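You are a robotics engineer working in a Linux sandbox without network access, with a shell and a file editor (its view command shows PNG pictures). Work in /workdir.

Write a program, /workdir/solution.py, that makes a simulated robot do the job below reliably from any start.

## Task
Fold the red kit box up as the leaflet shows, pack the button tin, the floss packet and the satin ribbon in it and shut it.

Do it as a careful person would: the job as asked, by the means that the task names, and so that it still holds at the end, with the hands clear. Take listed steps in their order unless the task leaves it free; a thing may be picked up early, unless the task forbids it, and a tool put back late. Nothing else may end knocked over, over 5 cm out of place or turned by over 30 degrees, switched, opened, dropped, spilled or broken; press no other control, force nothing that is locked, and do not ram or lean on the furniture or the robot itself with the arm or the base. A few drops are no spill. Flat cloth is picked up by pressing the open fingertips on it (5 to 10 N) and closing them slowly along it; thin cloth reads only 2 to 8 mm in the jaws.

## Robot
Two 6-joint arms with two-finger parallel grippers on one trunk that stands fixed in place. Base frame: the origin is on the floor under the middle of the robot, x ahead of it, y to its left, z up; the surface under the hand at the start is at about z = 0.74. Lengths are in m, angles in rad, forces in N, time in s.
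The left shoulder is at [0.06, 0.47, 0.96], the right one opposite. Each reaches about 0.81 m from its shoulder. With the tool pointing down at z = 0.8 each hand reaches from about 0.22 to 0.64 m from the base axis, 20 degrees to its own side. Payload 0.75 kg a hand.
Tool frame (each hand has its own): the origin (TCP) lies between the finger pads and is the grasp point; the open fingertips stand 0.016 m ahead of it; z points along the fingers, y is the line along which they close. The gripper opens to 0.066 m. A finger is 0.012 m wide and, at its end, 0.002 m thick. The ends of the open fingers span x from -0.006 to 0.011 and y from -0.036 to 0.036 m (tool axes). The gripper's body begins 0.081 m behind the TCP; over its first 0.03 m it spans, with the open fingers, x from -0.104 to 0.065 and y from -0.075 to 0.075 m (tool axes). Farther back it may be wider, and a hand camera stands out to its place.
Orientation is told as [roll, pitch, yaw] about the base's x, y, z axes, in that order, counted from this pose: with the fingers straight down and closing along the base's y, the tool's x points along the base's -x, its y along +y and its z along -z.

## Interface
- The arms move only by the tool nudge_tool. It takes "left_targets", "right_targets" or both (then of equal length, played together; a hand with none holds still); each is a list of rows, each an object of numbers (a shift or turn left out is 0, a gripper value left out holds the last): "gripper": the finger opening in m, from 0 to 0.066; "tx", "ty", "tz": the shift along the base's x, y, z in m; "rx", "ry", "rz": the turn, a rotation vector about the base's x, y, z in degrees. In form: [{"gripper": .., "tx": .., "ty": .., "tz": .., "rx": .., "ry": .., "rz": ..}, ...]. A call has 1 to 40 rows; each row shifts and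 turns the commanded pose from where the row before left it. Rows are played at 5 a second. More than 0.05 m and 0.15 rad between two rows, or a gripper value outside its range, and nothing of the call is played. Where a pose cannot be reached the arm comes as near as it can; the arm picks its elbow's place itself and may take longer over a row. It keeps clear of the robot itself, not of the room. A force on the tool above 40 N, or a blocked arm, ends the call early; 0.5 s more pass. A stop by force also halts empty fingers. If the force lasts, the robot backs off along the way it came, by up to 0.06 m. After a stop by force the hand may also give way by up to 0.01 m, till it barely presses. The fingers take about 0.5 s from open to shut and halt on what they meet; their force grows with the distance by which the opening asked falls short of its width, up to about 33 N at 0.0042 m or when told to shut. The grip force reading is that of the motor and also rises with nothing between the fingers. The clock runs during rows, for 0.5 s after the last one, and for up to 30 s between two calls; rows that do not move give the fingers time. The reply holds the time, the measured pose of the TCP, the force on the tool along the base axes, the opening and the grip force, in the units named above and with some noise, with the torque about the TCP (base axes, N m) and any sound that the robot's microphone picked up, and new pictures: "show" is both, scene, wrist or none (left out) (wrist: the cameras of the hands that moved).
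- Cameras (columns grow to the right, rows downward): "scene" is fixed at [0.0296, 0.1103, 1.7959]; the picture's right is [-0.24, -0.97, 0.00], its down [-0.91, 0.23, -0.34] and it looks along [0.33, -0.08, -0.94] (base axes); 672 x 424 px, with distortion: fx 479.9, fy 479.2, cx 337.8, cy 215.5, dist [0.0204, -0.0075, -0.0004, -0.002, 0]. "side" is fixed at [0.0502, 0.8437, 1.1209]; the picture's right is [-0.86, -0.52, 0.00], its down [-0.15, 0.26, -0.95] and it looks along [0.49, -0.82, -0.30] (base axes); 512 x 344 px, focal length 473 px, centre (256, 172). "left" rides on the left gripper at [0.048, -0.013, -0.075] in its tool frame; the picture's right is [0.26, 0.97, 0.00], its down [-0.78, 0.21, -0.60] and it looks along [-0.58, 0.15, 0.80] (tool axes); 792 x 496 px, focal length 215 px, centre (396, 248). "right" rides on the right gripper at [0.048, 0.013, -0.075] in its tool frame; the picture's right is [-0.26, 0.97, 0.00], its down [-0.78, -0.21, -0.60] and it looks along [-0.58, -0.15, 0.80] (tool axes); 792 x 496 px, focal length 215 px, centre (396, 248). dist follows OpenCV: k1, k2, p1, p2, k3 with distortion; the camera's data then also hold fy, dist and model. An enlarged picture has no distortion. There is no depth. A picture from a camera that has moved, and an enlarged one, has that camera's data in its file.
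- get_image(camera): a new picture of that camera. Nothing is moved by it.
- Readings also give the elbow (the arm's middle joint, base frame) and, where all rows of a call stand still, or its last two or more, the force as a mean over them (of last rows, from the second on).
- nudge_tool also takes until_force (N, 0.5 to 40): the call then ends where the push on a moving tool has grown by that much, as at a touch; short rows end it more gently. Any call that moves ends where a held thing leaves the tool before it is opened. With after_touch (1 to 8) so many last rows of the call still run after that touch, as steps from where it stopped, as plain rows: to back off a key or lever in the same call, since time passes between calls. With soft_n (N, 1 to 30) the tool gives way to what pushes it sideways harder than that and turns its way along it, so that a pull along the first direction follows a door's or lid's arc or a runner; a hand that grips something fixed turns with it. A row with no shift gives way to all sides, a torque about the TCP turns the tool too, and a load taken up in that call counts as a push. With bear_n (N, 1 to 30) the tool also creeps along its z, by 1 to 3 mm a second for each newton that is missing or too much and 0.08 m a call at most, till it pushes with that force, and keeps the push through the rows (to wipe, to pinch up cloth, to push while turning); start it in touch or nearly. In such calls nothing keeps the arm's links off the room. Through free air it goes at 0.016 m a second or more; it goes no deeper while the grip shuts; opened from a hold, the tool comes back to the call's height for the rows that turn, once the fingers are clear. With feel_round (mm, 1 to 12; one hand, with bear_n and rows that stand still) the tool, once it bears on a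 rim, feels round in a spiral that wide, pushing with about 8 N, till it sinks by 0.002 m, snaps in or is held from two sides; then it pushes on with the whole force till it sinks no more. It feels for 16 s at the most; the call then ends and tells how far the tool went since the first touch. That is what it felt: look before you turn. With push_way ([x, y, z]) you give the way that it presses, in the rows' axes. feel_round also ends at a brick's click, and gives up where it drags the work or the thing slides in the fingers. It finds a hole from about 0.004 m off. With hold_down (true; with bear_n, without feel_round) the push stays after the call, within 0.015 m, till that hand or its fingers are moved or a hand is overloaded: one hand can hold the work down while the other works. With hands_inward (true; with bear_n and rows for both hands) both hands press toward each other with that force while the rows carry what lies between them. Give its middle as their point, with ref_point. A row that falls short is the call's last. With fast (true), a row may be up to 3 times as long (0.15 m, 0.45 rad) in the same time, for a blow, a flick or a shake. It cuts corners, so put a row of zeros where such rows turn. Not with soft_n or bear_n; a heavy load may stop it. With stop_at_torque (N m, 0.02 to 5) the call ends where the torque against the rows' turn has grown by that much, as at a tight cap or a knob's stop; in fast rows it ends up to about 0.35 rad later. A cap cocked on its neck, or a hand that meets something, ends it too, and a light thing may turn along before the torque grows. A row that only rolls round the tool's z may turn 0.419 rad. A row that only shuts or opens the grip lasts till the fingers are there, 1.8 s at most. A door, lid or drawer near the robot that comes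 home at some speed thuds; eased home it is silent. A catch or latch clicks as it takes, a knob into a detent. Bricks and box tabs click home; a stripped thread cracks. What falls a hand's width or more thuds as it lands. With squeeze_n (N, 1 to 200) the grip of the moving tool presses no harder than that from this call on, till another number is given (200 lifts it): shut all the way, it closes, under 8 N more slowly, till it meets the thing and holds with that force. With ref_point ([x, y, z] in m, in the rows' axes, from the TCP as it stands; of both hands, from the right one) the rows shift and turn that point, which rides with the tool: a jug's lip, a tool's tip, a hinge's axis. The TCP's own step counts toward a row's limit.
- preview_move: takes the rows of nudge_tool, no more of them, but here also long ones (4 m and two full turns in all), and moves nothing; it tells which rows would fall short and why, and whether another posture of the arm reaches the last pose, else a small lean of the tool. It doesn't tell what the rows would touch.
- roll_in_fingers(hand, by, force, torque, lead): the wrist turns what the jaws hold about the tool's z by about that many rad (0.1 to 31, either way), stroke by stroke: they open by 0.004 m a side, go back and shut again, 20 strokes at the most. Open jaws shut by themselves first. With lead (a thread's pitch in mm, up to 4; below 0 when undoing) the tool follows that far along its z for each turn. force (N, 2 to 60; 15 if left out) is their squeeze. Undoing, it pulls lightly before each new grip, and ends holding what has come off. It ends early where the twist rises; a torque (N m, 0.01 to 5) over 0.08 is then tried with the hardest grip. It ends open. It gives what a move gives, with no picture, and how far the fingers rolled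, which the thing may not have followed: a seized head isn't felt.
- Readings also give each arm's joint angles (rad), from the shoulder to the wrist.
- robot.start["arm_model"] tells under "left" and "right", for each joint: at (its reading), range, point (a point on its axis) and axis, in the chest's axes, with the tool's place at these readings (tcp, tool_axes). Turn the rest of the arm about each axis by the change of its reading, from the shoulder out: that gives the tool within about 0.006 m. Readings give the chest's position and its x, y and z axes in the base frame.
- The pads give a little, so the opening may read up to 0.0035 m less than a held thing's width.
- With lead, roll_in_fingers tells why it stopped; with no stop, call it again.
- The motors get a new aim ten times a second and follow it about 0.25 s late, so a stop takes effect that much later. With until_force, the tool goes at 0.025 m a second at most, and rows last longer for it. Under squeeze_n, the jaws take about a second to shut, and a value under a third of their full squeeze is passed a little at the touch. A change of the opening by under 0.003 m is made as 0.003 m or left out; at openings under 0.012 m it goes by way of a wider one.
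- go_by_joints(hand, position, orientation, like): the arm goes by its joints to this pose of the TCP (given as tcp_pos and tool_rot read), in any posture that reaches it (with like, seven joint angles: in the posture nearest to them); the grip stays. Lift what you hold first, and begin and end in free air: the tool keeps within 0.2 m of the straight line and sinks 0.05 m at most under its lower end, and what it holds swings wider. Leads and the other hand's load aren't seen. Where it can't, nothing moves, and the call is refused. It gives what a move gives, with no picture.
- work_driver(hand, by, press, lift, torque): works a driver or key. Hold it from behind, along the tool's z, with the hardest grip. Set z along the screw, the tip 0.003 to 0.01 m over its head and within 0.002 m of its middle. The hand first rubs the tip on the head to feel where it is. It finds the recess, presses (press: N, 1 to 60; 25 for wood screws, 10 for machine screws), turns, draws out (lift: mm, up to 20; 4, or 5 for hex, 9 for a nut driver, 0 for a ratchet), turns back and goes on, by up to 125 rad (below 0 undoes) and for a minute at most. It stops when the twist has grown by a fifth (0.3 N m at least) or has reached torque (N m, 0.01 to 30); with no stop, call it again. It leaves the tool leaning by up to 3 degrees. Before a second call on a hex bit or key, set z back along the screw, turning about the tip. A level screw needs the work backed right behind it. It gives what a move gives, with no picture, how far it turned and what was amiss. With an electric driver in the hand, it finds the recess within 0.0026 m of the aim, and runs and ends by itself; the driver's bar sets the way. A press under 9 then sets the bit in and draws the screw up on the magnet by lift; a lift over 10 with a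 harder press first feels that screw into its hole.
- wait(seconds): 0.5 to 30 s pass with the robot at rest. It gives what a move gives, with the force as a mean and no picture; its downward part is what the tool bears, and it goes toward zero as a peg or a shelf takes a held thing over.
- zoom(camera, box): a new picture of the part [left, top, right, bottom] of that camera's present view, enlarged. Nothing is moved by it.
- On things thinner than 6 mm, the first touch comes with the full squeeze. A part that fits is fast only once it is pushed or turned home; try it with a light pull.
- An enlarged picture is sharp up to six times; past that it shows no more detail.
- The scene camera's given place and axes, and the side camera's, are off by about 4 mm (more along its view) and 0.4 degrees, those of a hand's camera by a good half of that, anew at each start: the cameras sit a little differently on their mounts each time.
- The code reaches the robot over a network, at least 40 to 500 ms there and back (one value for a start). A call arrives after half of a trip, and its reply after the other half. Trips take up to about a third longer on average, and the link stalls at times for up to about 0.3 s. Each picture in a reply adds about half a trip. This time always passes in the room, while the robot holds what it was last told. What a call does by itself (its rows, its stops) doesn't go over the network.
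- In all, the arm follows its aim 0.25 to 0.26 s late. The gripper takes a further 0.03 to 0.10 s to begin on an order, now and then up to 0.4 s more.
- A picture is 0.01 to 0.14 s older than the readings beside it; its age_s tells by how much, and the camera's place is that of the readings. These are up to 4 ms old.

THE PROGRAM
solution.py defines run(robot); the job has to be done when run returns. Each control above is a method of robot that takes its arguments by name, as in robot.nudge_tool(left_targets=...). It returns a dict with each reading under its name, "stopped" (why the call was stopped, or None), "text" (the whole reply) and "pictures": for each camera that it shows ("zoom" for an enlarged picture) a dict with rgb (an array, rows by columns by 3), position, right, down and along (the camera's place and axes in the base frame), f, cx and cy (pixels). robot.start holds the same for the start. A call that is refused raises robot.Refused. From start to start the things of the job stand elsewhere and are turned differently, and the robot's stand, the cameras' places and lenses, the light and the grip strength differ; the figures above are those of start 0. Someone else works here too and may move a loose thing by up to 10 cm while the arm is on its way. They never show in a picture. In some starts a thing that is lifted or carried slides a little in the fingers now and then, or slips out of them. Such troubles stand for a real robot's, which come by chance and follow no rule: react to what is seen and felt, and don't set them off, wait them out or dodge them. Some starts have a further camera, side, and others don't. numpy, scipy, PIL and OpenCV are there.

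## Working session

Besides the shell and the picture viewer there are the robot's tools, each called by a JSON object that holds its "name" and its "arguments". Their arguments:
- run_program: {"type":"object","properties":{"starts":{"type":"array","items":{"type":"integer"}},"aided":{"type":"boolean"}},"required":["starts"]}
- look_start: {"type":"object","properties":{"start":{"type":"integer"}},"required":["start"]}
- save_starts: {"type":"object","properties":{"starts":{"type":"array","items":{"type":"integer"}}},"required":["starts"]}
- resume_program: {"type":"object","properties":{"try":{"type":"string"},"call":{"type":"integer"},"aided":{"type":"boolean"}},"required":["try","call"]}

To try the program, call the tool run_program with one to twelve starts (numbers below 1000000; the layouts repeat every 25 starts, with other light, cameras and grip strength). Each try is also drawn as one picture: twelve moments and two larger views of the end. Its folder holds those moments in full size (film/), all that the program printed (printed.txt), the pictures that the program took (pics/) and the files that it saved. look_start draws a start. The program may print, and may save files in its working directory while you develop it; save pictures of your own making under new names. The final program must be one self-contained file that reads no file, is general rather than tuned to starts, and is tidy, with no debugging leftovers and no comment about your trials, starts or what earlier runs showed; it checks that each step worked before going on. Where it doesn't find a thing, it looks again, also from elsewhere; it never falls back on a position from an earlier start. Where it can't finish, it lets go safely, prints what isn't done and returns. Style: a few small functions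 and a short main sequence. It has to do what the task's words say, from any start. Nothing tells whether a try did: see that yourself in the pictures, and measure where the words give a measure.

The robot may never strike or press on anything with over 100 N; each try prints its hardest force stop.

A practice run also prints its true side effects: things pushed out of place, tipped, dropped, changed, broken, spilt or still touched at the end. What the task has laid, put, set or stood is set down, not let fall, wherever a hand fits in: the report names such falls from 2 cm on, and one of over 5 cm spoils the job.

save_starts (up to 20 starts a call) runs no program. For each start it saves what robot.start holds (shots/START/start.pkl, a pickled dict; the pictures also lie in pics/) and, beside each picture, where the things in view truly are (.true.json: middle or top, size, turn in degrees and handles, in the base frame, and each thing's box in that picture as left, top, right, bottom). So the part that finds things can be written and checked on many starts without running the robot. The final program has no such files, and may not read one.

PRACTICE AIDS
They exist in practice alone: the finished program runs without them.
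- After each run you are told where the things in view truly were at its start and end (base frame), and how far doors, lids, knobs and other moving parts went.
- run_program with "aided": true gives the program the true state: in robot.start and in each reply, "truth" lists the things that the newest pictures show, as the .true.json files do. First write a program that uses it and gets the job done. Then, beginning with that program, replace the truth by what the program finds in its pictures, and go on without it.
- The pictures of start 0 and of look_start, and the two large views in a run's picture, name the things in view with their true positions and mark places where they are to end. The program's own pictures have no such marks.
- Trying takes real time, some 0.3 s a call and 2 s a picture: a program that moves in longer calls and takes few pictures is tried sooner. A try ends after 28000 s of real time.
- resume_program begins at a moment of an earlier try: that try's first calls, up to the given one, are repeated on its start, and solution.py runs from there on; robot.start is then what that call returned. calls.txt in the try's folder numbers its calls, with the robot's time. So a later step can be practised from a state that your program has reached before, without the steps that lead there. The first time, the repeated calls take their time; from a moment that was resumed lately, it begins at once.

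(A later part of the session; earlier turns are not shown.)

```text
truly, at the start (base frame, m): red kit box middle [0.405, 0.036, 0.741], turned 175.0 degrees; button tin middle [0.358, 0.318, 0.749], turned 24.0 degrees; red kit box inside top [0.405, 0.035, 0.742], turned 175.0 degrees; floss packet middle [0.544, 0.387, 0.749], turned -134.0 degrees; satin ribbon middle [0.414, -0.467, 0.749], turned -1.0 degrees; red kit box right back ear middle [0.289, -0.064, 0.741], turned to 0.0 degrees (shut 90.0, open 0.0); red kit box back wall middle [0.396, -0.074, 0.741], turned to -0.0 degrees (shut 90.0, open 0.0); red kit box right lid wing middle [0.288, -0.176, 0.741], turned to 0.0 degrees (shut 90.0, open 0.0); red kit box lid middle [0.386, -0.181, 0.741], turned to 0.0 degrees (shut 90.0, open 0.0); red kit box inner wall middle [0.42, 0.202, 0.741], turned to -0.0 degrees (shut 90.0, open 0.0); red kit box wall top middle [0.417, 0.174, 0.741], turned to -0.0 degrees (shut 90.0, open 0.0); red kit box right front ear middle [0.309, 0.156, 0.741], turned to -0.0 degrees (shut 90.0, open 0.0); red kit box front wall middle [0.415, 0.146, 0.741], turned to -0.0 degrees (shut 90.0, open 0.0); red kit box right side middle [0.299, 0.045, 0.741], turned to -0.0 degrees (shut 90.0, open 0.0); red kit box left back ear middle [0.502, -0.083, 0.741], turned to 0.0 degrees (shut 90.0, open 0.0); red kit box left lid wing middle [0.484, -0.193, 0.741], turned to 0.0 degrees (shut 90.0, open 0.0)
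truly, at the end (base frame, m): red kit box middle [0.406, 0.005, 0.741], turned -179.0 degrees; button tin middle [0.434, 0.036, 0.751], turned 91.0 degrees; red kit box inside top [0.406, 0.004, 0.742], turned -179.0 degrees; floss packet middle [0.375, 0.023, 0.751], turned -90.0 degrees; satin ribbon middle [0.429, -0.042, 0.751], turned 89.0 degrees; red kit box wall top middle [0.405, 0.087, 0.793], turned to 90.2 degrees (shut 90.0, open 0.0); red kit box right front ear middle [0.353, 0.086, 0.767], turned to 89.6 degrees (shut 90.0, open 0.0)
truly, parts that move: red kit box right back ear turns from 90 (shut) to 0 (open) degrees: 0 at the start, -22.9 to 163.7 on the way, 95.6 at the end; red kit box back wall turns from 90 (shut) to 0 (open) degrees: -0 at the start, -0.3 to 90.6 on the way, 88.3 at the end; red kit box right lid wing turns from 90 (shut) to 0 (open) degrees: 0 at the start, 0 to 160.6 on the way, 95.5 at the end; red kit box lid turns from 90 (shut) to 0 (open) degrees: 0 at the start, -1.1 to 92.4 on the way, 92.4 at the end; red kit box inner wall turns from 90 (shut) to 0 (open) degrees: -0 at the start, -0.1 to 124.5 on the way, 89 at the end; red kit box wall top turns from 90 (shut) to 0 (open) degrees: -0 at the start, -0.1 to 91.6 on the way, 90.2 at the end; red kit box right front ear turns from 90 (shut) to 0 (open) degrees: -0 at the start, -22.9 to 134.5 on the way, 89.6 at the end; red kit box front wall turns from 90 (shut) to 0 (open) degrees: -0 at the start, -0 to 90.5 on the way, 89.5 at the end
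The box is folded, packed and shut.

start 101: the program ran to its end; ended at 1273 s after 452 calls; force stops 0; side effects: none; picture: runs/073_start101/film.png
truly, at the start (base frame, m): red kit box middle [0.461, 0.03, 0.741], turned -174.0 degrees; button tin middle [0.603, 0.357, 0.749], turned 53.0 degrees; red kit box inside top [0.461, 0.029, 0.742], turned -174.0 degrees; floss packet middle [0.401, 0.294, 0.749], turned -65.0 degrees; satin ribbon middle [0.402, -0.429, 0.749], turned -56.0 degrees; red kit box right back ear middle [0.367, -0.09, 0.741], turned to 0.0 degrees (shut 90.0, open 0.0); red kit box right lid wing middle [0.387, -0.2, 0.741], turned to 0.0 degrees (shut 90.0, open 0.0); red kit box right side middle [0.355, 0.019, 0.741], turned to -0.0 degrees (shut 90.0, open 0.0); red kit box back wall middle [0.473, -0.08, 0.741], turned to -0.0 degrees (shut 90.0, open 0.0); red kit box lid middle [0.484, -0.186, 0.741], turned to 0.0 degrees (shut 90.0, open 0.0); red kit box inner wall middle [0.444, 0.196, 0.741], turned to -0.0 degrees (shut 90.0, open 0.0); red kit box right front ear middle [0.343, 0.13, 0.741], turned to -0.0 degrees (shut 90.0, open 0.0); red kit box wall top middle [0.447, 0.169, 0.741], turned to -0.0 degrees (shut 90.0, open 0.0); red kit box lid flap middle [0.495, -0.289, 0.741], turned to 0.0 degrees (shut 90.0, open 0.0); red kit box front wall middle [0.45, 0.14, 0.741], turned to -0.0 degrees (shut 90.0, open 0.0); red kit box left back ear middle [0.579, -0.068, 0.741], turned to 0.0 degrees (shut 90.0, open 0.0)
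truly, at the end (base frame, m): red kit box middle [0.404, 0.002, 0.741], turned -179.0 degrees; button tin middle [0.432, 0.034, 0.751], turned 92.0 degrees; red kit box inside top [0.405, 0.001, 0.742], turned -179.0 degrees; floss packet middle [0.374, 0.024, 0.751], turned 91.0 degrees; satin ribbon middle [0.424, -0.04, 0.751], turned 35.0 degrees; red kit box wall top middle [0.404, 0.085, 0.793], turned to 95.3 degrees (shut 90.0, open 0.0); red kit box right front ear middle [0.352, 0.084, 0.767], turned to 89.6 degrees (shut 90.0, open 0.0)
truly, parts that move: red kit box right back ear turns from 90 (shut) to 0 (open) degrees: 0 at the start, -23.5 to 164.6 on the way, 97.3 at the end; red kit box right lid wing turns from 90 (shut) to 0 (open) degrees: 0 at the start, 0 to 158 on the way, 93.9 at the end; red kit box right side turns from 90 (shut) to 0 (open) degrees: -0 at the start, -0 to 147.5 on the way, 89.7 at the end; red kit box back wall turns from 90 (shut) to 0 (open) degrees: -0 at the start, -0.4 to 90.6 on the way, 88.5 at the end; red kit box lid turns from 90 (shut) to 0 (open) degrees: 0 at the start, -1 to 93 on the way, 93 at the end; red kit box inner wall turns from 90 (shut) to 0 (open) degrees: -0 at the start, -0 to 92.3 on the way, 83.9 at the end; red kit box right front ear turns from 90 (shut) to 0 (open) degrees: -0 at the start, -23.6 to 133.1 on the way, 89.6 at the end; red kit box wall top turns from 90 (shut) to 0 (open) degrees: -0 at the start, -0.1 to 108.4 on the way, 95.3 at the end
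The box is folded, packed and shut.

start 103: the program ran to its end; ended at 1486 s after 532 calls; force stops 1, the hardest at 40 N; side effects: none; picture: runs/073_start103/film.png
truly, at the start (base frame, m): red kit box middle [0.502, 0.2, 0.741], turned 161.0 degrees; button tin middle [0.6, 0.381, 0.751], turned 104.0 degrees; red kit box inside top [0.501, 0.199, 0.742], turned 161.0 degrees; floss packet middle [0.718, 0.427, 0.749], turned -29.0 degrees; satin ribbon middle [0.455, -0.302, 0.749], turned -123.0 degrees; red kit box right front ear middle [0.437, 0.34, 0.741], turned to -0.0 degrees (shut 90.0, open 0.0); red kit box right lid wing middle [0.337, 0.022, 0.741], turned to 0.0 degrees (shut 90.0, open 0.0); red kit box lid middle [0.431, -0.006, 0.741], turned to 0.0 degrees (shut 90.0, open 0.0); red kit box lid flap middle [0.398, -0.103, 0.741], turned to 0.0 degrees (shut 90.0, open 0.0); red kit box wall top middle [0.547, 0.332, 0.741], turned to -0.0 degrees (shut 90.0, open 0.0); red kit box inner wall middle [0.556, 0.358, 0.741], turned to -0.0 degrees (shut 90.0, open 0.0); red kit box front wall middle [0.537, 0.305, 0.741], turned to -0.0 degrees (shut 90.0, open 0.0); red kit box right side middle [0.4, 0.235, 0.741], turned to -0.0 degrees (shut 90.0, open 0.0); red kit box right back ear middle [0.365, 0.13, 0.741], turned to 0.0 degrees (shut 90.0, open 0.0); red kit box back wall middle [0.466, 0.095, 0.741], turned to -0.0 degrees (shut 90.0, open 0.0); red kit box left lid wing middle [0.523, -0.041, 0.741], turned to 0.0 degrees (shut 90.0, open 0.0)
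truly, at the end (base frame, m): red kit box middle [0.388, -0.007, 0.741], turned -179.0 degrees; button tin middle [0.415, 0.025, 0.751], turned 91.0 degrees; red kit box inside top [0.388, -0.008, 0.742], turned -179.0 degrees; floss packet middle [0.355, 0.016, 0.751], turned -90.0 degrees; satin ribbon middle [0.41, -0.05, 0.751], turned -32.0 degrees; corner post middle [0.42, -0.8, 0.793], turned -90.0 degrees; red kit box right back ear middle [0.336, -0.086, 0.766], turned to 98.1 degrees (shut 90.0, open 0.0); red kit box back wall middle [0.389, -0.092, 0.767], turned to 88.4 degrees (shut 90.0, open 0.0)
truly, parts that move: red kit box right front ear turns from 90 (shut) to 0 (open) degrees: -0 at the start, -26.5 to 133.4 on the way, 89.6 at the end; red kit box right lid wing turns from 90 (shut) to 0 (open) degrees: 0 at the start, 0 to 155.8 on the way, 92.6 at the end; red kit box lid turns from 90 (shut) to 0 (open) degrees: 0 at the start, -1.1 to 92.5 on the way, 92.5 at the end; red kit box lid flap turns from 90 (shut) to 0 (open) degrees: 0 at the start, 0 to 121.8 on the way, 86.9 at the end; red kit box wall top turns from 90 (shut) to 0 (open) degrees: -0 at the start, -0 to 115.7 on the way, 94.2 at the end; red kit box inner wall turns from 90 (shut) to 0 (open) degrees: -0 at the start, -0.1 to 105.2 on the way, 85.5 at the end; red kit box front wall turns from 90 (shut) to 0 (open) degrees: -0 at the start, -0 to 90.5 on the way, 89.5 at the end; red kit box right side turns from 90 (shut) to 0 (open) degrees: -0 at the start, -0 to 148.4 on the way, 91 at the end
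Trouble: stopped in row 1 (right hand): the force on the tool passed its limit at 40 N (the readings are from after the stop); the commanded pose is now the measured one
Trouble: the box isn't where it should be
The box is folded, packed and shut.

start 105: the program ran to its end; ended at 1231 s after 417 calls; force stops 0; side effects: none; picture: runs/073_start105/film.png
truly, at the start (base frame, m): red kit box middle [0.452, 0.09, 0.741], turned 4.0 degrees; button tin middle [0.322, 0.495, 0.749], turned 65.0 degrees; red kit box inside top [0.452, 0.091, 0.742], turned 4.0 degrees; floss packet middle [0.47, 0.531, 0.749], turned 169.0 degrees; satin ribbon middle [0.466, -0.221, 0.749], turned 75.0 degrees; red kit box left front ear middle [0.354, -0.029, 0.741], turned to -0.0 degrees (shut 90.0, open 0.0); red kit box left side middle [0.346, 0.082, 0.741], turned to -0.0 degrees (shut 90.0, open 0.0); red kit box front wall middle [0.461, -0.02, 0.741], turned to -0.0 degrees (shut 90.0, open 0.0); red kit box wall top middle [0.463, -0.048, 0.741], turned to -0.0 degrees (shut 90.0, open 0.0); red kit box left back ear middle [0.338, 0.192, 0.741], turned to 0.0 degrees (shut 90.0, open 0.0); red kit box inner wall middle [0.465, -0.076, 0.741], turned to -0.0 degrees (shut 90.0, open 0.0); red kit box lid flap middle [0.428, 0.41, 0.741], turned to 0.0 degrees (shut 90.0, open 0.0); red kit box back wall middle [0.444, 0.201, 0.741], turned to -0.0 degrees (shut 90.0, open 0.0); red kit box left lid wing middle [0.338, 0.304, 0.741], turned to 0.0 degrees (shut 90.0, open 0.0); red kit box lid middle [0.436, 0.307, 0.741], turned to 0.0 degrees (shut 90.0, open 0.0); red kit box right front ear middle [0.567, -0.013, 0.741], turned to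 -0.0 degrees (shut 90.0, open 0.0)
truly, at the end (base frame, m): red kit box middle [0.401, -0.009, 0.741], turned -1.0 degrees; button tin middle [0.43, 0.02, 0.751], turned 89.0 degrees; red kit box inside top [0.401, -0.008, 0.742], turned -1.0 degrees; floss packet middle [0.374, 0.01, 0.751], turned 88.0 degrees; satin ribbon middle [0.416, -0.057, 0.751], turned 164.0 degrees; corner post middle [0.32, -0.75, 0.793], turned -90.0 degrees; corner post middle [0.32, -0.81, 0.793], turned -90.0 degrees; door panel middle [0.436, -0.775, 0.793], turned -90.0 degrees; red kit box wall top middle [0.4, -0.092, 0.793], turned to 94.4 degrees (shut 90.0, open 0.0); red kit box left front ear middle [0.348, -0.091, 0.767], turned to 89.6 degrees (shut 90.0, open 0.0); corner post middle [0.32, -0.87, 0.793], turned -90.0 degrees
truly, parts that move: red kit box left front ear turns from 90 (shut) to 0 (open) degrees: -0 at the start, -27.7 to 133.3 on the way, 89.6 at the end; red kit box left side turns from 90 (shut) to 0 (open) degrees: -0 at the start, -0 to 149.8 on the way, 89.6 at the end; red kit box front wall turns from 90 (shut) to 0 (open) degrees: -0 at the start, -0 to 90.5 on the way, 89.5 at the end; red kit box wall top turns from 90 (shut) to 0 (open) degrees: -0 at the start, -0 to 113.8 on the way, 94.4 at the end; red kit box left back ear turns from 90 (shut) to 0 (open) degrees: 0 at the start, -27.7 to 167.1 on the way, 97 at the end; red kit box inner wall turns from 90 (shut) to 0 (open) degrees: -0 at the start, -0.1 to 99.4 on the way, 84.8 at the end; red kit box lid flap turns from 90 (shut) to 0 (open) degrees: 0 at the start, 0 to 129.7 on the way, 87 at the end; red kit box back wall turns from 90 (shut) to 0 (open) degrees: -0 at the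 start, -0.2 to 90.7 on the way, 88.5 at the end
The box is folded, packed and shut.

start 107: the program ran to its end; ended at 1137 s after 407 calls; force stops 0; side effects: none; picture: runs/073_start107/film.png
truly, at the start (base frame, m): red kit box middle [0.459, 0.079, 0.741], turned -176.0 degrees; button tin middle [0.623, 0.314, 0.749], turned -178.0 degrees; red kit box inside top [0.459, 0.078, 0.742], turned -176.0 degrees; floss packet middle [0.489, 0.352, 0.749], turned -9.0 degrees; satin ribbon middle [0.565, -0.452, 0.749], turned 145.0 degrees; red kit box inner wall middle [0.446, 0.246, 0.741], turned to -0.0 degrees (shut 90.0, open 0.0); red kit box right back ear middle [0.361, -0.038, 0.741], turned to 0.0 degrees (shut 90.0, open 0.0); red kit box wall top middle [0.448, 0.218, 0.741], turned to -0.0 degrees (shut 90.0, open 0.0); red kit box right lid wing middle [0.378, -0.149, 0.741], turned to 0.0 degrees (shut 90.0, open 0.0); red kit box front wall middle [0.45, 0.19, 0.741], turned to -0.0 degrees (shut 90.0, open 0.0); red kit box right front ear middle [0.344, 0.182, 0.741], turned to -0.0 degrees (shut 90.0, open 0.0); red kit box back wall middle [0.467, -0.031, 0.741], turned to -0.0 degrees (shut 90.0, open 0.0); red kit box lid middle [0.475, -0.138, 0.741], turned to 0.0 degrees (shut 90.0, open 0.0); red kit box right side middle [0.352, 0.071, 0.741], turned to -0.0 degrees (shut 90.0, open 0.0); red kit box left front ear middle [0.556, 0.199, 0.741], turned to -0.0 degrees (shut 90.0, open 0.0); red kit box lid flap middle [0.483, -0.24, 0.741], turned to 0.0 degrees (shut 90.0, open 0.0)
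truly, at the end (base frame, m): red kit box middle [0.401, 0.01, 0.741], turned -177.0 degrees; button tin middle [0.423, 0.044, 0.751], turned -88.0 degrees; red kit box inside top [0.401, 0.009, 0.742], turned -177.0 degrees; floss packet middle [0.368, 0.032, 0.751], turned -87.0 degrees; satin ribbon middle [0.424, -0.037, 0.751], turned 54.0 degrees; red kit box wall top middle [0.396, 0.093, 0.793], turned to 95.5 degrees (shut 90.0, open 0.0); red kit box right front ear middle [0.345, 0.09, 0.767], turned to 89.6 degrees (shut 90.0, open 0.0)
truly, parts that move: red kit box inner wall turns from 90 (shut) to 0 (open) degrees: -0 at the start, -0.1 to 91.7 on the way, 83.7 at the end; red kit box right back ear turns from 90 (shut) to 0 (open) degrees: 0 at the start, -32.7 to 166 on the way, 95.4 at the end; red kit box wall top turns from 90 (shut) to 0 (open) degrees: -0 at the start, -0 to 108 on the way, 95.5 at the end; red kit box right lid wing turns from 90 (shut) to 0 (open) degrees: 0 at the start, 0 to 158.9 on the way, 94.5 at the end; red kit box front wall turns from 90 (shut) to 0 (open) degrees: -0 at the start, -0 to 90.5 on the way, 89.5 at the end; red kit box right front ear turns from 90 (shut) to 0 (open) degrees: -0 at the start, -32.8 to 134.4 on the way, 89.6 at the end; red kit box back wall turns from 90 (shut) to 0 (open) degrees: -0 at the start, -0.4 to 90.6 on the way, 88.3 at the end; red kit box lid turns from 90 (shut) to 0 (open) degrees: 0 at the start, -1 to 93.6 on the way, 93.6 at the end
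The box is folded, packed and shut.

start 109: the program ran to its end; ended at 1332 s after 441 calls; force stops 0; side effects: none; picture: runs/073_start109/film.png
truly, at the start (base frame, m): red kit box middle [0.436, -0.056, 0.741], turned 11.0 degrees; button tin middle [0.652, 0.386, 0.749], turned 138.0 degrees; red kit box inside top [0.435, -0.054, 0.742], turned 11.0 degrees; floss packet middle [0.439, 0.378, 0.749], turned 170.0 degrees; satin ribbon middle [0.473, -0.32, 0.749], turned -15.0 degrees; red kit box lid flap middle [0.377, 0.259, 0.741], turned to 0.0 degrees (shut 90.0, open 0.0); red kit box lid middle [0.395, 0.158, 0.741], turned to 0.0 degrees (shut 90.0, open 0.0); red kit box left side middle [0.33, -0.075, 0.741], turned to 0.0 degrees (shut 90.0, open 0.0); red kit box right lid wing middle [0.491, 0.18, 0.741], turned to 0.0 degrees (shut 90.0, open 0.0); red kit box left front ear middle [0.351, -0.185, 0.741], turned to -0.0 degrees (shut 90.0, open 0.0); red kit box left lid wing middle [0.298, 0.144, 0.741], turned to 0.0 degrees (shut 90.0, open 0.0); red kit box front wall middle [0.456, -0.164, 0.741], turned to -0.0 degrees (shut 90.0, open 0.0); red kit box left back ear middle [0.31, 0.033, 0.741], turned to 0.0 degrees (shut 90.0, open 0.0); red kit box back wall middle [0.415, 0.053, 0.741], turned to -0.0 degrees (shut 90.0, open 0.0); red kit box wall top middle [0.461, -0.192, 0.741], turned to -0.0 degrees (shut 90.0, open 0.0); red kit box right back ear middle [0.52, 0.072, 0.741], turned to 0.0 degrees (shut 90.0, open 0.0)
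truly, at the end (base frame, m): red kit box middle [0.404, -0.006, 0.741], turned -2.0 degrees; button tin middle [0.436, 0.022, 0.751], turned 88.0 degrees; red kit box inside top [0.404, -0.005, 0.742], turned -2.0 degrees; floss packet middle [0.376, 0.017, 0.751], turned -92.0 degrees; satin ribbon middle [0.418, -0.047, 0.751], turned 74.0 degrees; red kit box wall top middle [0.401, -0.089, 0.793], turned to 94.2 degrees (shut 90.0, open 0.0); red kit box left front ear middle [0.349, -0.087, 0.767], turned to 89.6 degrees (shut 90.0, open 0.0)
truly, parts that move: red kit box lid flap turns from 90 (shut) to 0 (open) degrees: 0 at the start, 0 to 118.4 on the way, 87.1 at the end; red kit box lid turns from 90 (shut) to 0 (open) degrees: 0 at the start, -1 to 92.8 on the way, 92.8 at the end; red kit box left side turns from 90 (shut) to 0 (open) degrees: 0 at the start, 0 to 148.7 on the way, 89.6 at the end; red kit box right lid wing turns from 90 (shut) to 0 (open) degrees: 0 at the start, 0 to 152 on the way, 90.2 at the end; red kit box left front ear turns from 90 (shut) to 0 (open) degrees: -0 at the start, -27.1 to 133 on the way, 89.6 at the end; red kit box left lid wing turns from 90 (shut) to 0 (open) degrees: 0 at the start, 0 to 156 on the way, 92.8 at the end; red kit box front wall turns from 90 (shut) to 0 (open) degrees: -0 at the start, -0 to 90.5 on the way, 89.5 at the end; red kit box left back ear turns from 90 (shut) to 0 (open) degrees: 0 at the start, -27.1 to 163.3 on the way, 93.9 at the end
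The box is folded, packed and shut.

start 110: the program ran to its end; ended at 1360 s after 446 calls; force stops 0; side effects: none; picture: runs/073_start110/film.png
truly, at the start (base frame, m): red kit box middle [0.483, 0.045, 0.741], turned -174.0 degrees; button tin middle [0.686, 0.218, 0.749], turned -99.0 degrees; red kit box inside top [0.483, 0.044, 0.742], turned -174.0 degrees; floss packet middle [0.6, 0.321, 0.749], turned -133.0 degrees; satin ribbon middle [0.487, -0.374, 0.749], turned -15.0 degrees; red kit box inner wall middle [0.464, 0.211, 0.741], turned to -0.0 degrees (shut 90.0, open 0.0); red kit box wall top middle [0.467, 0.184, 0.741], turned to -0.0 degrees (shut 90.0, open 0.0); red kit box right back ear middle [0.389, -0.076, 0.741], turned to 0.0 degrees (shut 90.0, open 0.0); red kit box front wall middle [0.47, 0.155, 0.741], turned to -0.0 degrees (shut 90.0, open 0.0); red kit box right lid wing middle [0.41, -0.186, 0.741], turned to 0.0 degrees (shut 90.0, open 0.0); red kit box right front ear middle [0.364, 0.144, 0.741], turned to -0.0 degrees (shut 90.0, open 0.0); red kit box left front ear middle [0.576, 0.168, 0.741], turned to -0.0 degrees (shut 90.0, open 0.0); red kit box right side middle [0.376, 0.033, 0.741], turned to -0.0 degrees (shut 90.0, open 0.0); red kit box back wall middle [0.495, -0.065, 0.741], turned to -0.0 degrees (shut 90.0, open 0.0); red kit box lid middle [0.507, -0.171, 0.741], turned to 0.0 degrees (shut 90.0, open 0.0); red kit box lid flap middle [0.519, -0.273, 0.741], turned to 0.0 degrees (shut 90.0, open 0.0)
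truly, at the end (base frame, m): red kit box middle [0.411, 0.008, 0.741], turned -180.0 degrees; button tin middle [0.443, 0.043, 0.751], turned -88.0 degrees; red kit box inside top [0.411, 0.007, 0.742], turned -180.0 degrees; floss packet middle [0.381, 0.027, 0.751], turned -89.0 degrees; satin ribbon middle [0.435, -0.04, 0.751], turned 74.0 degrees; red kit box right front ear middle [0.359, 0.091, 0.767], turned to 89.6 degrees (shut 90.0, open 0.0); red kit box wall top middle [0.411, 0.091, 0.793], turned to 95.6 degrees (shut 90.0, open 0.0)
truly, parts that move: red kit box inner wall turns from 90 (shut) to 0 (open) degrees: -0 at the start, -0.1 to 91.9 on the way, 83.6 at the end; red kit box wall top turns from 90 (shut) to 0 (open) degrees: -0 at the start, -0 to 108.6 on the way, 95.6 at the end; red kit box right back ear turns from 90 (shut) to 0 (open) degrees: 0 at the start, -25.8 to 166.3 on the way, 97.9 at the end; red kit box front wall turns from 90 (shut) to 0 (open) degrees: -0 at the start, -0 to 90.9 on the way, 89.5 at the end; red kit box right lid wing turns from 90 (shut) to 0 (open) degrees: 0 at the start, 0 to 160.9 on the way, 95.8 at the end; red kit box right front ear turns from 90 (shut) to 0 (open) degrees: -0 at the start, -25.9 to 132.6 on the way, 89.6 at the end; red kit box left front ear turns from 90 (shut) to 0 (open) degrees: -0 at the start, -9.7 to 132.2 on the way, 89.6 at the end; red kit box right side turns from 90 (shut) to 0 (open) degrees: -0 at the start, -0 to 148.3 on the way, 90 at the end
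The box is folded, packed and shut.

start 111: the program ran to its end; ended at 1268 s after 425 calls; force stops 0; side effects: none; picture: runs/073_start111/film.png
truly, at the start (base frame, m): red kit box middle [0.436, 0.205, 0.741], turned 169.0 degrees; button tin middle [0.302, 0.509, 0.749], turned -132.0 degrees; red kit box inside top [0.435, 0.204, 0.742], turned 169.0 degrees; floss packet middle [0.311, 0.43, 0.749], turned 3.0 degrees; satin ribbon middle [0.435, -0.315, 0.749], turned -163.0 degrees; red kit box right lid wing middle [0.296, 0.007, 0.741], turned to 0.0 degrees (shut 90.0, open 0.0); red kit box right back ear middle [0.309, 0.118, 0.741], turned to 0.0 degrees (shut 90.0, open 0.0); red kit box lid middle [0.393, -0.008, 0.741], turned to 0.0 degrees (shut 90.0, open 0.0); red kit box back wall middle [0.414, 0.097, 0.741], turned to -0.0 degrees (shut 90.0, open 0.0); red kit box lid flap middle [0.372, -0.109, 0.741], turned to 0.0 degrees (shut 90.0, open 0.0); red kit box right front ear middle [0.353, 0.335, 0.741], turned to -0.0 degrees (shut 90.0, open 0.0); red kit box left lid wing middle [0.488, -0.031, 0.741], turned to 0.0 degrees (shut 90.0, open 0.0); red kit box right side middle [0.331, 0.226, 0.741], turned to -0.0 degrees (shut 90.0, open 0.0); red kit box inner wall middle [0.468, 0.369, 0.741], turned to -0.0 degrees (shut 90.0, open 0.0); red kit box wall top middle [0.463, 0.341, 0.741], turned to -0.0 degrees (shut 90.0, open 0.0); red kit box left back ear middle [0.519, 0.076, 0.741], turned to 0.0 degrees (shut 90.0, open 0.0)
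truly, at the end (base frame, m): red kit box middle [0.393, -0.003, 0.741], turned -179.0 degrees; button tin middle [0.417, 0.027, 0.751], turned -88.0 degrees; red kit box inside top [0.393, -0.004, 0.742], turned -179.0 degrees; floss packet middle [0.362, 0.013, 0.751], turned 92.0 degrees; satin ribbon middle [0.411, -0.044, 0.751], turned 104.0 degrees; corner post middle [0.32, -0.75, 0.793], turned -90.0 degrees; corner post middle [0.32, -0.81, 0.793], turned -90.0 degrees; door panel middle [0.436, -0.775, 0.793], turned -90.0 degrees; corner post middle [0.32, -0.87, 0.793], turned -90.0 degrees; window panel middle [0.544, -0.775, 0.793], turned -90.0 degrees; red kit box right back ear middle [0.341, -0.082, 0.767], turned to 98.3 degrees (shut 90.0, open 0.0)
truly, parts that move: red kit box right lid wing turns from 90 (shut) to 0 (open) degrees: 0 at the start, 0 to 157.7 on the way, 93.7 at the end; red kit box right back ear turns from 90 (shut) to 0 (open) degrees: 0 at the start, -24.6 to 167 on the way, 98.3 at the end; red kit box lid turns from 90 (shut) to 0 (open) degrees: 0 at the start, -1 to 92.7 on the way, 92.7 at the end; red kit box back wall turns from 90 (shut) to 0 (open) degrees: -0 at the start, -0.4 to 90.6 on the way, 88.5 at the end; red kit box lid flap turns from 90 (shut) to 0 (open) degrees: 0 at the start, 0 to 123.1 on the way, 87.3 at the end; red kit box right front ear turns from 90 (shut) to 0 (open) degrees: -0 at the start, -24.6 to 132.9 on the way, 89.6 at the end; red kit box left lid wing turns from 90 (shut) to 0 (open) degrees: 0 at the start, 0 to 153.4 on the way, 91 at the end; red kit box right side turns from 90 (shut) to 0 (open) degrees: -0 at the start, -0 to 147.8 on the way, 90.2 at the end
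The box is folded, packed and shut.

start 121: the program ran to its end; ended at 1109 s after 414 calls; force stops 0; side effects: none; picture: runs/073_start121/film.png
truly, at the start (base frame, m): red kit box middle [0.414, 0.131, 0.741], turned -176.0 degrees; button tin middle [0.502, 0.416, 0.749], turned -117.0 degrees; red kit box inside top [0.414, 0.13, 0.742], turned -176.0 degrees; floss packet middle [0.432, 0.32, 0.751], turned 22.0 degrees; satin ribbon middle [0.606, -0.411, 0.749], turned 109.0 degrees; red kit box right lid wing middle [0.333, -0.097, 0.741], turned to 0.0 degrees (shut 90.0, open 0.0); red kit box lid middle [0.431, -0.086, 0.741], turned to 0.0 degrees (shut 90.0, open 0.0); red kit box right back ear middle [0.316, 0.013, 0.741], turned to 0.0 degrees (shut 90.0, open 0.0); red kit box back wall middle [0.423, 0.021, 0.741], turned to -0.0 degrees (shut 90.0, open 0.0); red kit box lid flap middle [0.439, -0.188, 0.741], turned to 0.0 degrees (shut 90.0, open 0.0); red kit box front wall middle [0.406, 0.242, 0.741], turned to -0.0 degrees (shut 90.0, open 0.0); red kit box wall top middle [0.404, 0.27, 0.741], turned to -0.0 degrees (shut 90.0, open 0.0); red kit box left lid wing middle [0.529, -0.082, 0.741], turned to 0.0 degrees (shut 90.0, open 0.0); red kit box inner wall middle [0.401, 0.298, 0.741], turned to -0.0 degrees (shut 90.0, open 0.0); red kit box right front ear middle [0.299, 0.234, 0.741], turned to -0.0 degrees (shut 90.0, open 0.0); red kit box right side middle [0.307, 0.123, 0.741], turned to -0.0 degrees (shut 90.0, open 0.0)
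truly, at the end (base frame, m): red kit box middle [0.401, 0.003, 0.741], turned -178.0 degrees; button tin middle [0.428, 0.032, 0.751], turned -88.0 degrees; red kit box inside top [0.401, 0.002, 0.742], turned -178.0 degrees; floss packet middle [0.369, 0.023, 0.751], turned 90.0 degrees; satin ribbon middle [0.417, -0.037, 0.751], turned 20.0 degrees; corner post middle [0.37, -0.85, 0.793], turned -90.0 degrees
truly, parts that move: red kit box right lid wing turns from 90 (shut) to 0 (open) degrees: 0 at the start, 0 to 159.7 on the way, 94.9 at the end; red kit box lid turns from 90 (shut) to 0 (open) degrees: 0 at the start, -1.1 to 93.6 on the way, 93.6 at the end; red kit box right back ear turns from 90 (shut) to 0 (open) degrees: 0 at the start, -23.6 to 166.4 on the way, 97.1 at the end; red kit box back wall turns from 90 (shut) to 0 (open) degrees: -0 at the start, -2.3 to 90.6 on the way, 88.5 at the end; red kit box lid flap turns from 90 (shut) to 0 (open) degrees: 0 at the start, 0 to 119.2 on the way, 86.4 at the end; red kit box front wall turns from 90 (shut) to 0 (open) degrees: -0 at the start, -0 to 90.5 on the way, 89.5 at the end; red kit box wall top turns from 90 (shut) to 0 (open) degrees: -0 at the start, -0 to 111.7 on the way, 95.9 at the end; red kit box left lid wing turns from 90 (shut) to 0 (open) degrees: 0 at the start, 0 to 155.2 on the way, 91.9 at the end
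The box is folded, packed and shut.
```

```bash
cd /workdir; cat src/e_job.py; cat src/y_main.py
```

```text
# ------------------------------------------------- looking and calibrating

class Job:
    """The robot's two arms and what is known of the box and the items."""

    def __init__(self, robot):
        self.robot = robot
        self.arms = left, right = [Arm(robot, "left"), Arm(robot, "right")]
        left.other, right.other = right, left
        self.box, self.items, self.obstacles = None, {}, None
        self.calibrated, self.scene_error = False, np.eye(4)

    @property
    def side(self):
        """+1 if the box's front wall faces the left arm, -1 if it faces the right one."""
        return round(np.linalg.det(self.box.frame))

    @property
    def front(self):
        return self.arms[self.side < 0]

    @property
    def rear(self):
        return self.arms[self.side > 0]

    def headroom(self, arm):
        """The height of all that stands up from the box in this hand's way; the lid is in the rear hand's alone."""
        return np.clip(self.box.top, 30, 110 if arm is self.front else 250)

    def fly(self, arm, T, opening=None):
        arm.fly(T, opening, self.headroom(arm) + 45)

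    def picture(self, camera):
        return View(self.robot.get_image(camera=camera)["pictures"][camera])

    def scene(self):
        view = self.picture("scene")
        view.camera = inv(self.scene_error) @ view.camera
        return view

    def view(self, arm):
        view = self.picture(arm.name)
        view.camera = true_camera(arm, arm.joints, view.camera, arm.zero, arm.mount)
        return view


def true_camera(arm, joints, told, zero, mount):
    return arm.forward(joints + zero) @ mount @ inv(arm.forward(joints)) @ told


def let_up(arm):
    if arm.load.any():
        arm.send(arm.bear(0 * Z) + arm.rows(arm.toward(raised(arm.goal, 20)), 50))


def park(arm):
    let_up(arm)
    arm.fly(pose((270, 470 * arm.side, TABLE + 240), tool_axes(Z - 0.2 * X, X)), OPEN, height=220)


def search(job, what, find):
    """Look for something with the scene camera, and then with each hand from several lookouts."""
    for arm in job.arms:
        park(arm)
    found = find(job.scene())
    for arm in job.arms:
        for y, facing in [(400, 1), (200, 1), (340, -1), (450, -1)]:
            if found is None:
                behind = facing * arm.side * Y
                arm.fly(pose((440, y * arm.side, TABLE + 230), tool_axes(Z + 0.5 * behind, behind)), height=230)
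                found = find(job.view(arm))
                park(arm)
    if found is None:
        raise Trouble(f"can't find {what}")
    return found


def adjust(job, shots):
    """Find the joints' zeros, the cameras' mounts and the blank's place that explain all shots."""
    box, arm_sigma = job.box, [0.01, 0.006, 0.006, 0.035, 0.035, 0.035, 2.5, 2.5, 2.5, 0.3, 0.3, 0.3]
    sigma, play_in_joints = np.r_[arm_sigma, arm_sigma, 30, 30, 5], np.diag(np.repeat([0.3, 0.1], 3) ** 2)

    def misfit(x):
        errors = []
        for arm, joints, told, from_box, covariance in shots:
            own = x[:12] if arm.side > 0 else x[12:24]
            held = true_camera(arm, joints, told, own[:6], twist(own[6:])) @ PIVOT
            error = inv(shifted(box, x[24:]).frame @ from_box @ PIVOT) @ held
            errors += [*inv(np.linalg.cholesky(covariance + play_in_joints))
                       @ np.r_[error[:3, 3], rotation_between(pose(), error)]]
        return np.r_[errors, x / sigma]

    fit = least_squares(misfit, 0 * sigma, x_scale=sigma)
    for arm, own in zip(job.arms, fit.x[:24].reshape(2, 12)):
        arm.zero, arm.mount = own[:6], twist(own[6:])
    job.box = shifted(box, fit.x[24:])
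    return abs(fit.fun[:-len(sigma)]).max()


def shoot_blank(job, arm):
    """See the flat blank from several sides; yields the readings with the camera's pose as the blank shows it."""
    flip, middle = np.array([1, arm.side, 1]), job.box.spot("back", 0, 0)[1] * Y
    for place, back, bulge in [((410, 150), (-0.2, 0.1, 1), X), ((400, 80), (-0.45, 0.3, 1), -Y),
                               ((400, 140), (0.2, -0.1, 1), -X - Y), ((420, 110), (-0.3, -0.25, 1), X - Y),
                               ((420, 70), (0.1, 0.5, 1), X + Y)]:
        poses = [pose((*place, TABLE + 120) * flip + share * middle, tool_axes(back * flip, bulge * flip))
                 for share in (0.8, 0.6, 0.4, 0.2, 0)]
        arm.fly(next(filter(arm.reaches, poses), poses[-1]), OPEN)
        view = job.picture(arm.name)
        told = view.camera
        view.camera = true_camera(arm, arm.joints, told, arm.zero, arm.mount)
        covariance = fit_camera(view, job.box)
        if agreement(view, job.box) > 0.7:
            yield arm, arm.joints, told, inv(job.box.frame) @ view.camera, covariance
    park(arm)


def agreeing_shots(job, arm, earlier):
    """One hand's shots of the blank, without those that don't fit in with the rest."""
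    shots = ()
    for shot in shoot_blank(job, arm):
        shots += (shot,)
        adjust(job, earlier + shots)
    while len(shots) >= 3:
        if adjust(job, earlier + shots) < 4:
            return shots
        shots = min(combinations(shots, len(shots) - 1), key=lambda fewer: adjust(job, earlier + fewer))
    raise Trouble("the views of the blank don't agree")


def calibrate(job):
    """Find the blank, and learn from it where the hands and the cameras truly are."""
    for arm in job.arms:
        arm.zero, arm.mount = np.zeros(6), np.eye(4)
    blanks = [Box(lying_at(430, 0, 0, side)) for side in (1, -1)]
    job.box = search(job, "the blank", lambda view: find_box(view, blanks))
    shots = ()
    for arm in job.arms:
        shots += agreeing_shots(job, arm, shots)
    job.scene_error = refine(job.scene(), job.box, 10, ()).frame @ inv(job.box.frame)
    job.obstacles = far_obstacles(job.scene())
    job.calibrated = True


def look(job, arm, *creases, doubt=3):
    """Measure the box's place and these creases with a hand's camera."""
    view = job.view(arm)

    def merit(box):
        possible = all(box.angles[name] > crease_range(name)[0] - 6 for name in creases)
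        surprise = sum(abs(box.angles[name] - job.box.angles[name]) for name in creases)
        return likeness(view, box) - 0.3 * surprise + 200 * possible

    box = max((refine(view, shape, doubt, creases) for shape in scan(view, job.box, creases)), key=merit)
    if agreement(view, box) < 0.4:
        raise Trouble("the box isn't where it should be")
    job.box = box


def end_of(job, arm):
    """Mirrors box coordinates so that y points to this arm's end of the box."""
    return np.array([1, 1 if arm is job.front else -1, 1])


def stand_by(job, arm, out):
    """Hold a hand over its end of the box, with its camera on the box."""
    end, height = end_of(job, arm), max(110, job.headroom(arm) + 50)
    let_up(arm)
    job.fly(arm, pose(carry(job.box.frame, (0, out, height) * end), job.box.axes((-5, 28) * end[:2], Y * end)), OPEN)


def survey(job, arm, *creases, doubt=3):
    on_lid = any("lid" == PANELS[name][0] or name == "back" for name in creases)
    stand_by(job, arm, 360 if on_lid and arm is job.rear else 170)
    look(job, arm, *creases, doubt=doubt)


# ----------------------------------------------------------- the whole job

# Each step, with the place of the base (x, and y toward the front wall) at which the hands can do it.
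STEPS = [
    ("find the blank", None, calibrate),
    ("fold the near side", (447, 0), partial(fold_side, end="near")),
    ("fold the far side", (375, 62), partial(fold_side, end="far")),
    ("turn the front ears in", (375, 62), fold_front_ears),
    ("crease the inner wall", (391, -25), crease_inner_wall),
    ("crease the front wall", (391, -25), crease_front_wall),
    ("lock the front wall", (391, -25), lock_front_wall),
    ("turn the far back ear in", (391, -25), partial(fold_back_ear, end="far")),
    ("turn the near back ear in", (420, 0), partial(fold_back_ear, end="near")),
    ("fold the far wing", (390, 130), partial(fold_wing, end="far")),
    ("fold the near wing", (430, 170), partial(fold_wing, end="near")),
    ("fold the lid's flap", (430, 170), fold_lid_flap),
    ("fold the back wall", (392, 0), fold_back_wall),
    *(("pack the " + name, None, partial(pack, name=name)) for name in ITEMS),
    ("shut the box", None, shut),
]


def bring(job, place, tolerance):
    """See to it that the items are out of the way and the box lies at this place."""
    target, ends = lying_at(place[0], place[1] * job.side, 0, job.side), [(0, 80, 0), (0, -220, 0)]
    for attempt in range(4):
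        clear_table(job)
        if norm(carry(target, ends) - carry(job.box.frame, ends), axis=1).max() < tolerance:
            return
        slide(job, target)
        tolerance = 14
    raise Trouble("the box doesn't slide")


def let_go(job):
    """Put back what a hand carries, and take both hands away."""
    for arm in job.arms:
        arm.forget_unsent()
    for arm in sorted(job.arms, key=lambda arm: norm(arm.load)):
        if arm.taken_at is not None and arm.opening > 20:
            job.fly(arm, arm.taken_at)
            release(arm)
        arm.taken_at = None
        let_up(arm)
        arm.grip(min(OPEN, arm.opening + 12))
        arm.send(arm.rows(arm.toward(arm.goal @ pose(-25 * Z)), 50))
        park(arm)
        arm.take_up_slack(1)


def start_afresh(job):
    let_go(job)
    if job.calibrated:
        try:
            survey(job, job.front, doubt=8)
        except Trouble:
            lids = [(34, 0), (84, 57), (90, 90)] if job.box.angles["back"] > 10 else [(0, 0)]
            shapes = [job.box.folded({"back": back, "lid": lid}) for back, lid in lids]
            job.box = search(job, "the box", lambda view: find_box(view, shapes))
            survey(job, job.front, doubt=12)


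def persist(job, place, step):
    """Do a step; where it goes wrong, let go, look afresh and try again. False if it never works."""
    for attempt in range(5):
        try:
            if attempt:
                start_afresh(job)
            if place:
                bring(job, place, tolerance=14 if attempt < 2 else 4)
            step(job)
            return True
        except (Trouble, job.robot.Refused) as trouble:
            print("Trouble:", trouble)
    return False


def run(robot):
    job = Job(robot)
    for number, (_, place, step) in enumerate(STEPS):
        if not persist(job, place, step):
            print("Not done:", ", ".join(title for title, _, _ in STEPS[number:]))
            break
    else:
        print("The box is folded, packed and shut.")
    with suppress(Trouble, robot.Refused):
        let_go(job)
```

```bash
cd /workdir; ls runs | tail -15; cat runs/073_start99/printed.txt; echo ----; cat runs/073_start103/printed.txt; echo ---; cat runs/073_start97/printed.txt; ls /tmp/w; wc src/*
```

```text
070_start9
071_start24
072_start7
073_start100
073_start101
073_start103
073_start105
073_start107
073_start109
073_start110
073_start111
073_start121
073_start95
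073_start97
073_start99
Trouble: stopped in row 9 (left hand): the held thing left the tool; the commanded pose is now the measured one
Trouble: the left hand can't reach [281. 273. 851.]
Trouble: the left hand can't reach [281. 273. 851.]
Trouble: the left hand can't reach [281. 273. 851.]
Trouble: the left hand can't reach [281. 273. 851.]
Not done: fold the near side, fold the far side, turn the front ears in, crease the inner wall, crease the front wall, lock the front wall, turn the far back ear in, turn the near back ear in, fold the far wing, fold the near wing, fold the lid's flap, fold the back wall, pack the button tin, pack the floss packet, pack the satin ribbon, shut the box
----
Trouble: stopped in row 1 (right hand): the force on the tool passed its limit at 40 N (the readings are from after the stop); the commanded pose is now the measured one
Trouble: the box isn't where it should be
The box is folded, packed and shut.
---
Trouble: stopped in row 6 (left hand): the held thing left the tool; the commanded pose is now the measured one
The box is folded, packed and shut.
aim.py
base.py
c1.py
c1.txt
c2.py
c2.txt
c8.py
cal1.py
cal2.py
cal3.py
cal4.py
cal5.py
cal6.py
cal7.py
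cal8.py
d69.png
ds.py
e.py
e1.py
e60.py
e61.py
e62.py
ed.py
end068.png
final.py
flange.py
flt.py
hid.py
it.py
it2.py
it3.py
l1.py
l2.py
l3.py
l4.py
lk.py
lk2.py
lk2_0.log
lk2_0.pkl
lk2_1.pkl
n-1.txt
n1.txt
new.py
o-1.txt
o.txt
o0
o1
o1.txt
o_-1_-10_-10.txt
o_-1_14_0.txt
o_1_-10_10.txt
o_1_0_0.txt
o_1_10_-10.txt
o_1_10_10.txt
oor.py
pnp.pkl
r1.py
r10.py
r11.py
r2.py
r3.py
r4.py
r5.py
r6.py
r7.py
r8.py
r9.py
reach.py
s1.py
s2.py
s3.py
s4.py
s5.py
s6.py
s7.py
s8.py
s9.py
sh1.py
slip24.png
solution_059.py
spool.pkl
src_048
src_049pre
src_050
src_054
src_058
src_059
src_064
src_067
src_070
st.py
stiff.py
stiff2.py
t1.py
t2.py
t96.png
t_way.py
top.py
v.py
v1.py
   69   242  1738 src/a_geom.py
  205  1309  9876 src/b_arm.py
   97   524  4208 src/c_box.py
  344  2213 16628 src/d_vision.py
  177   880  7137 src/e_job.py
  402  2040 16577 src/f_fold.py
  221  1207  9065 src/g_pack.py
   86   352  3077 src/h_shut.py
   89   407  3460 src/y_main.py
 1690  9174 71766 total
```

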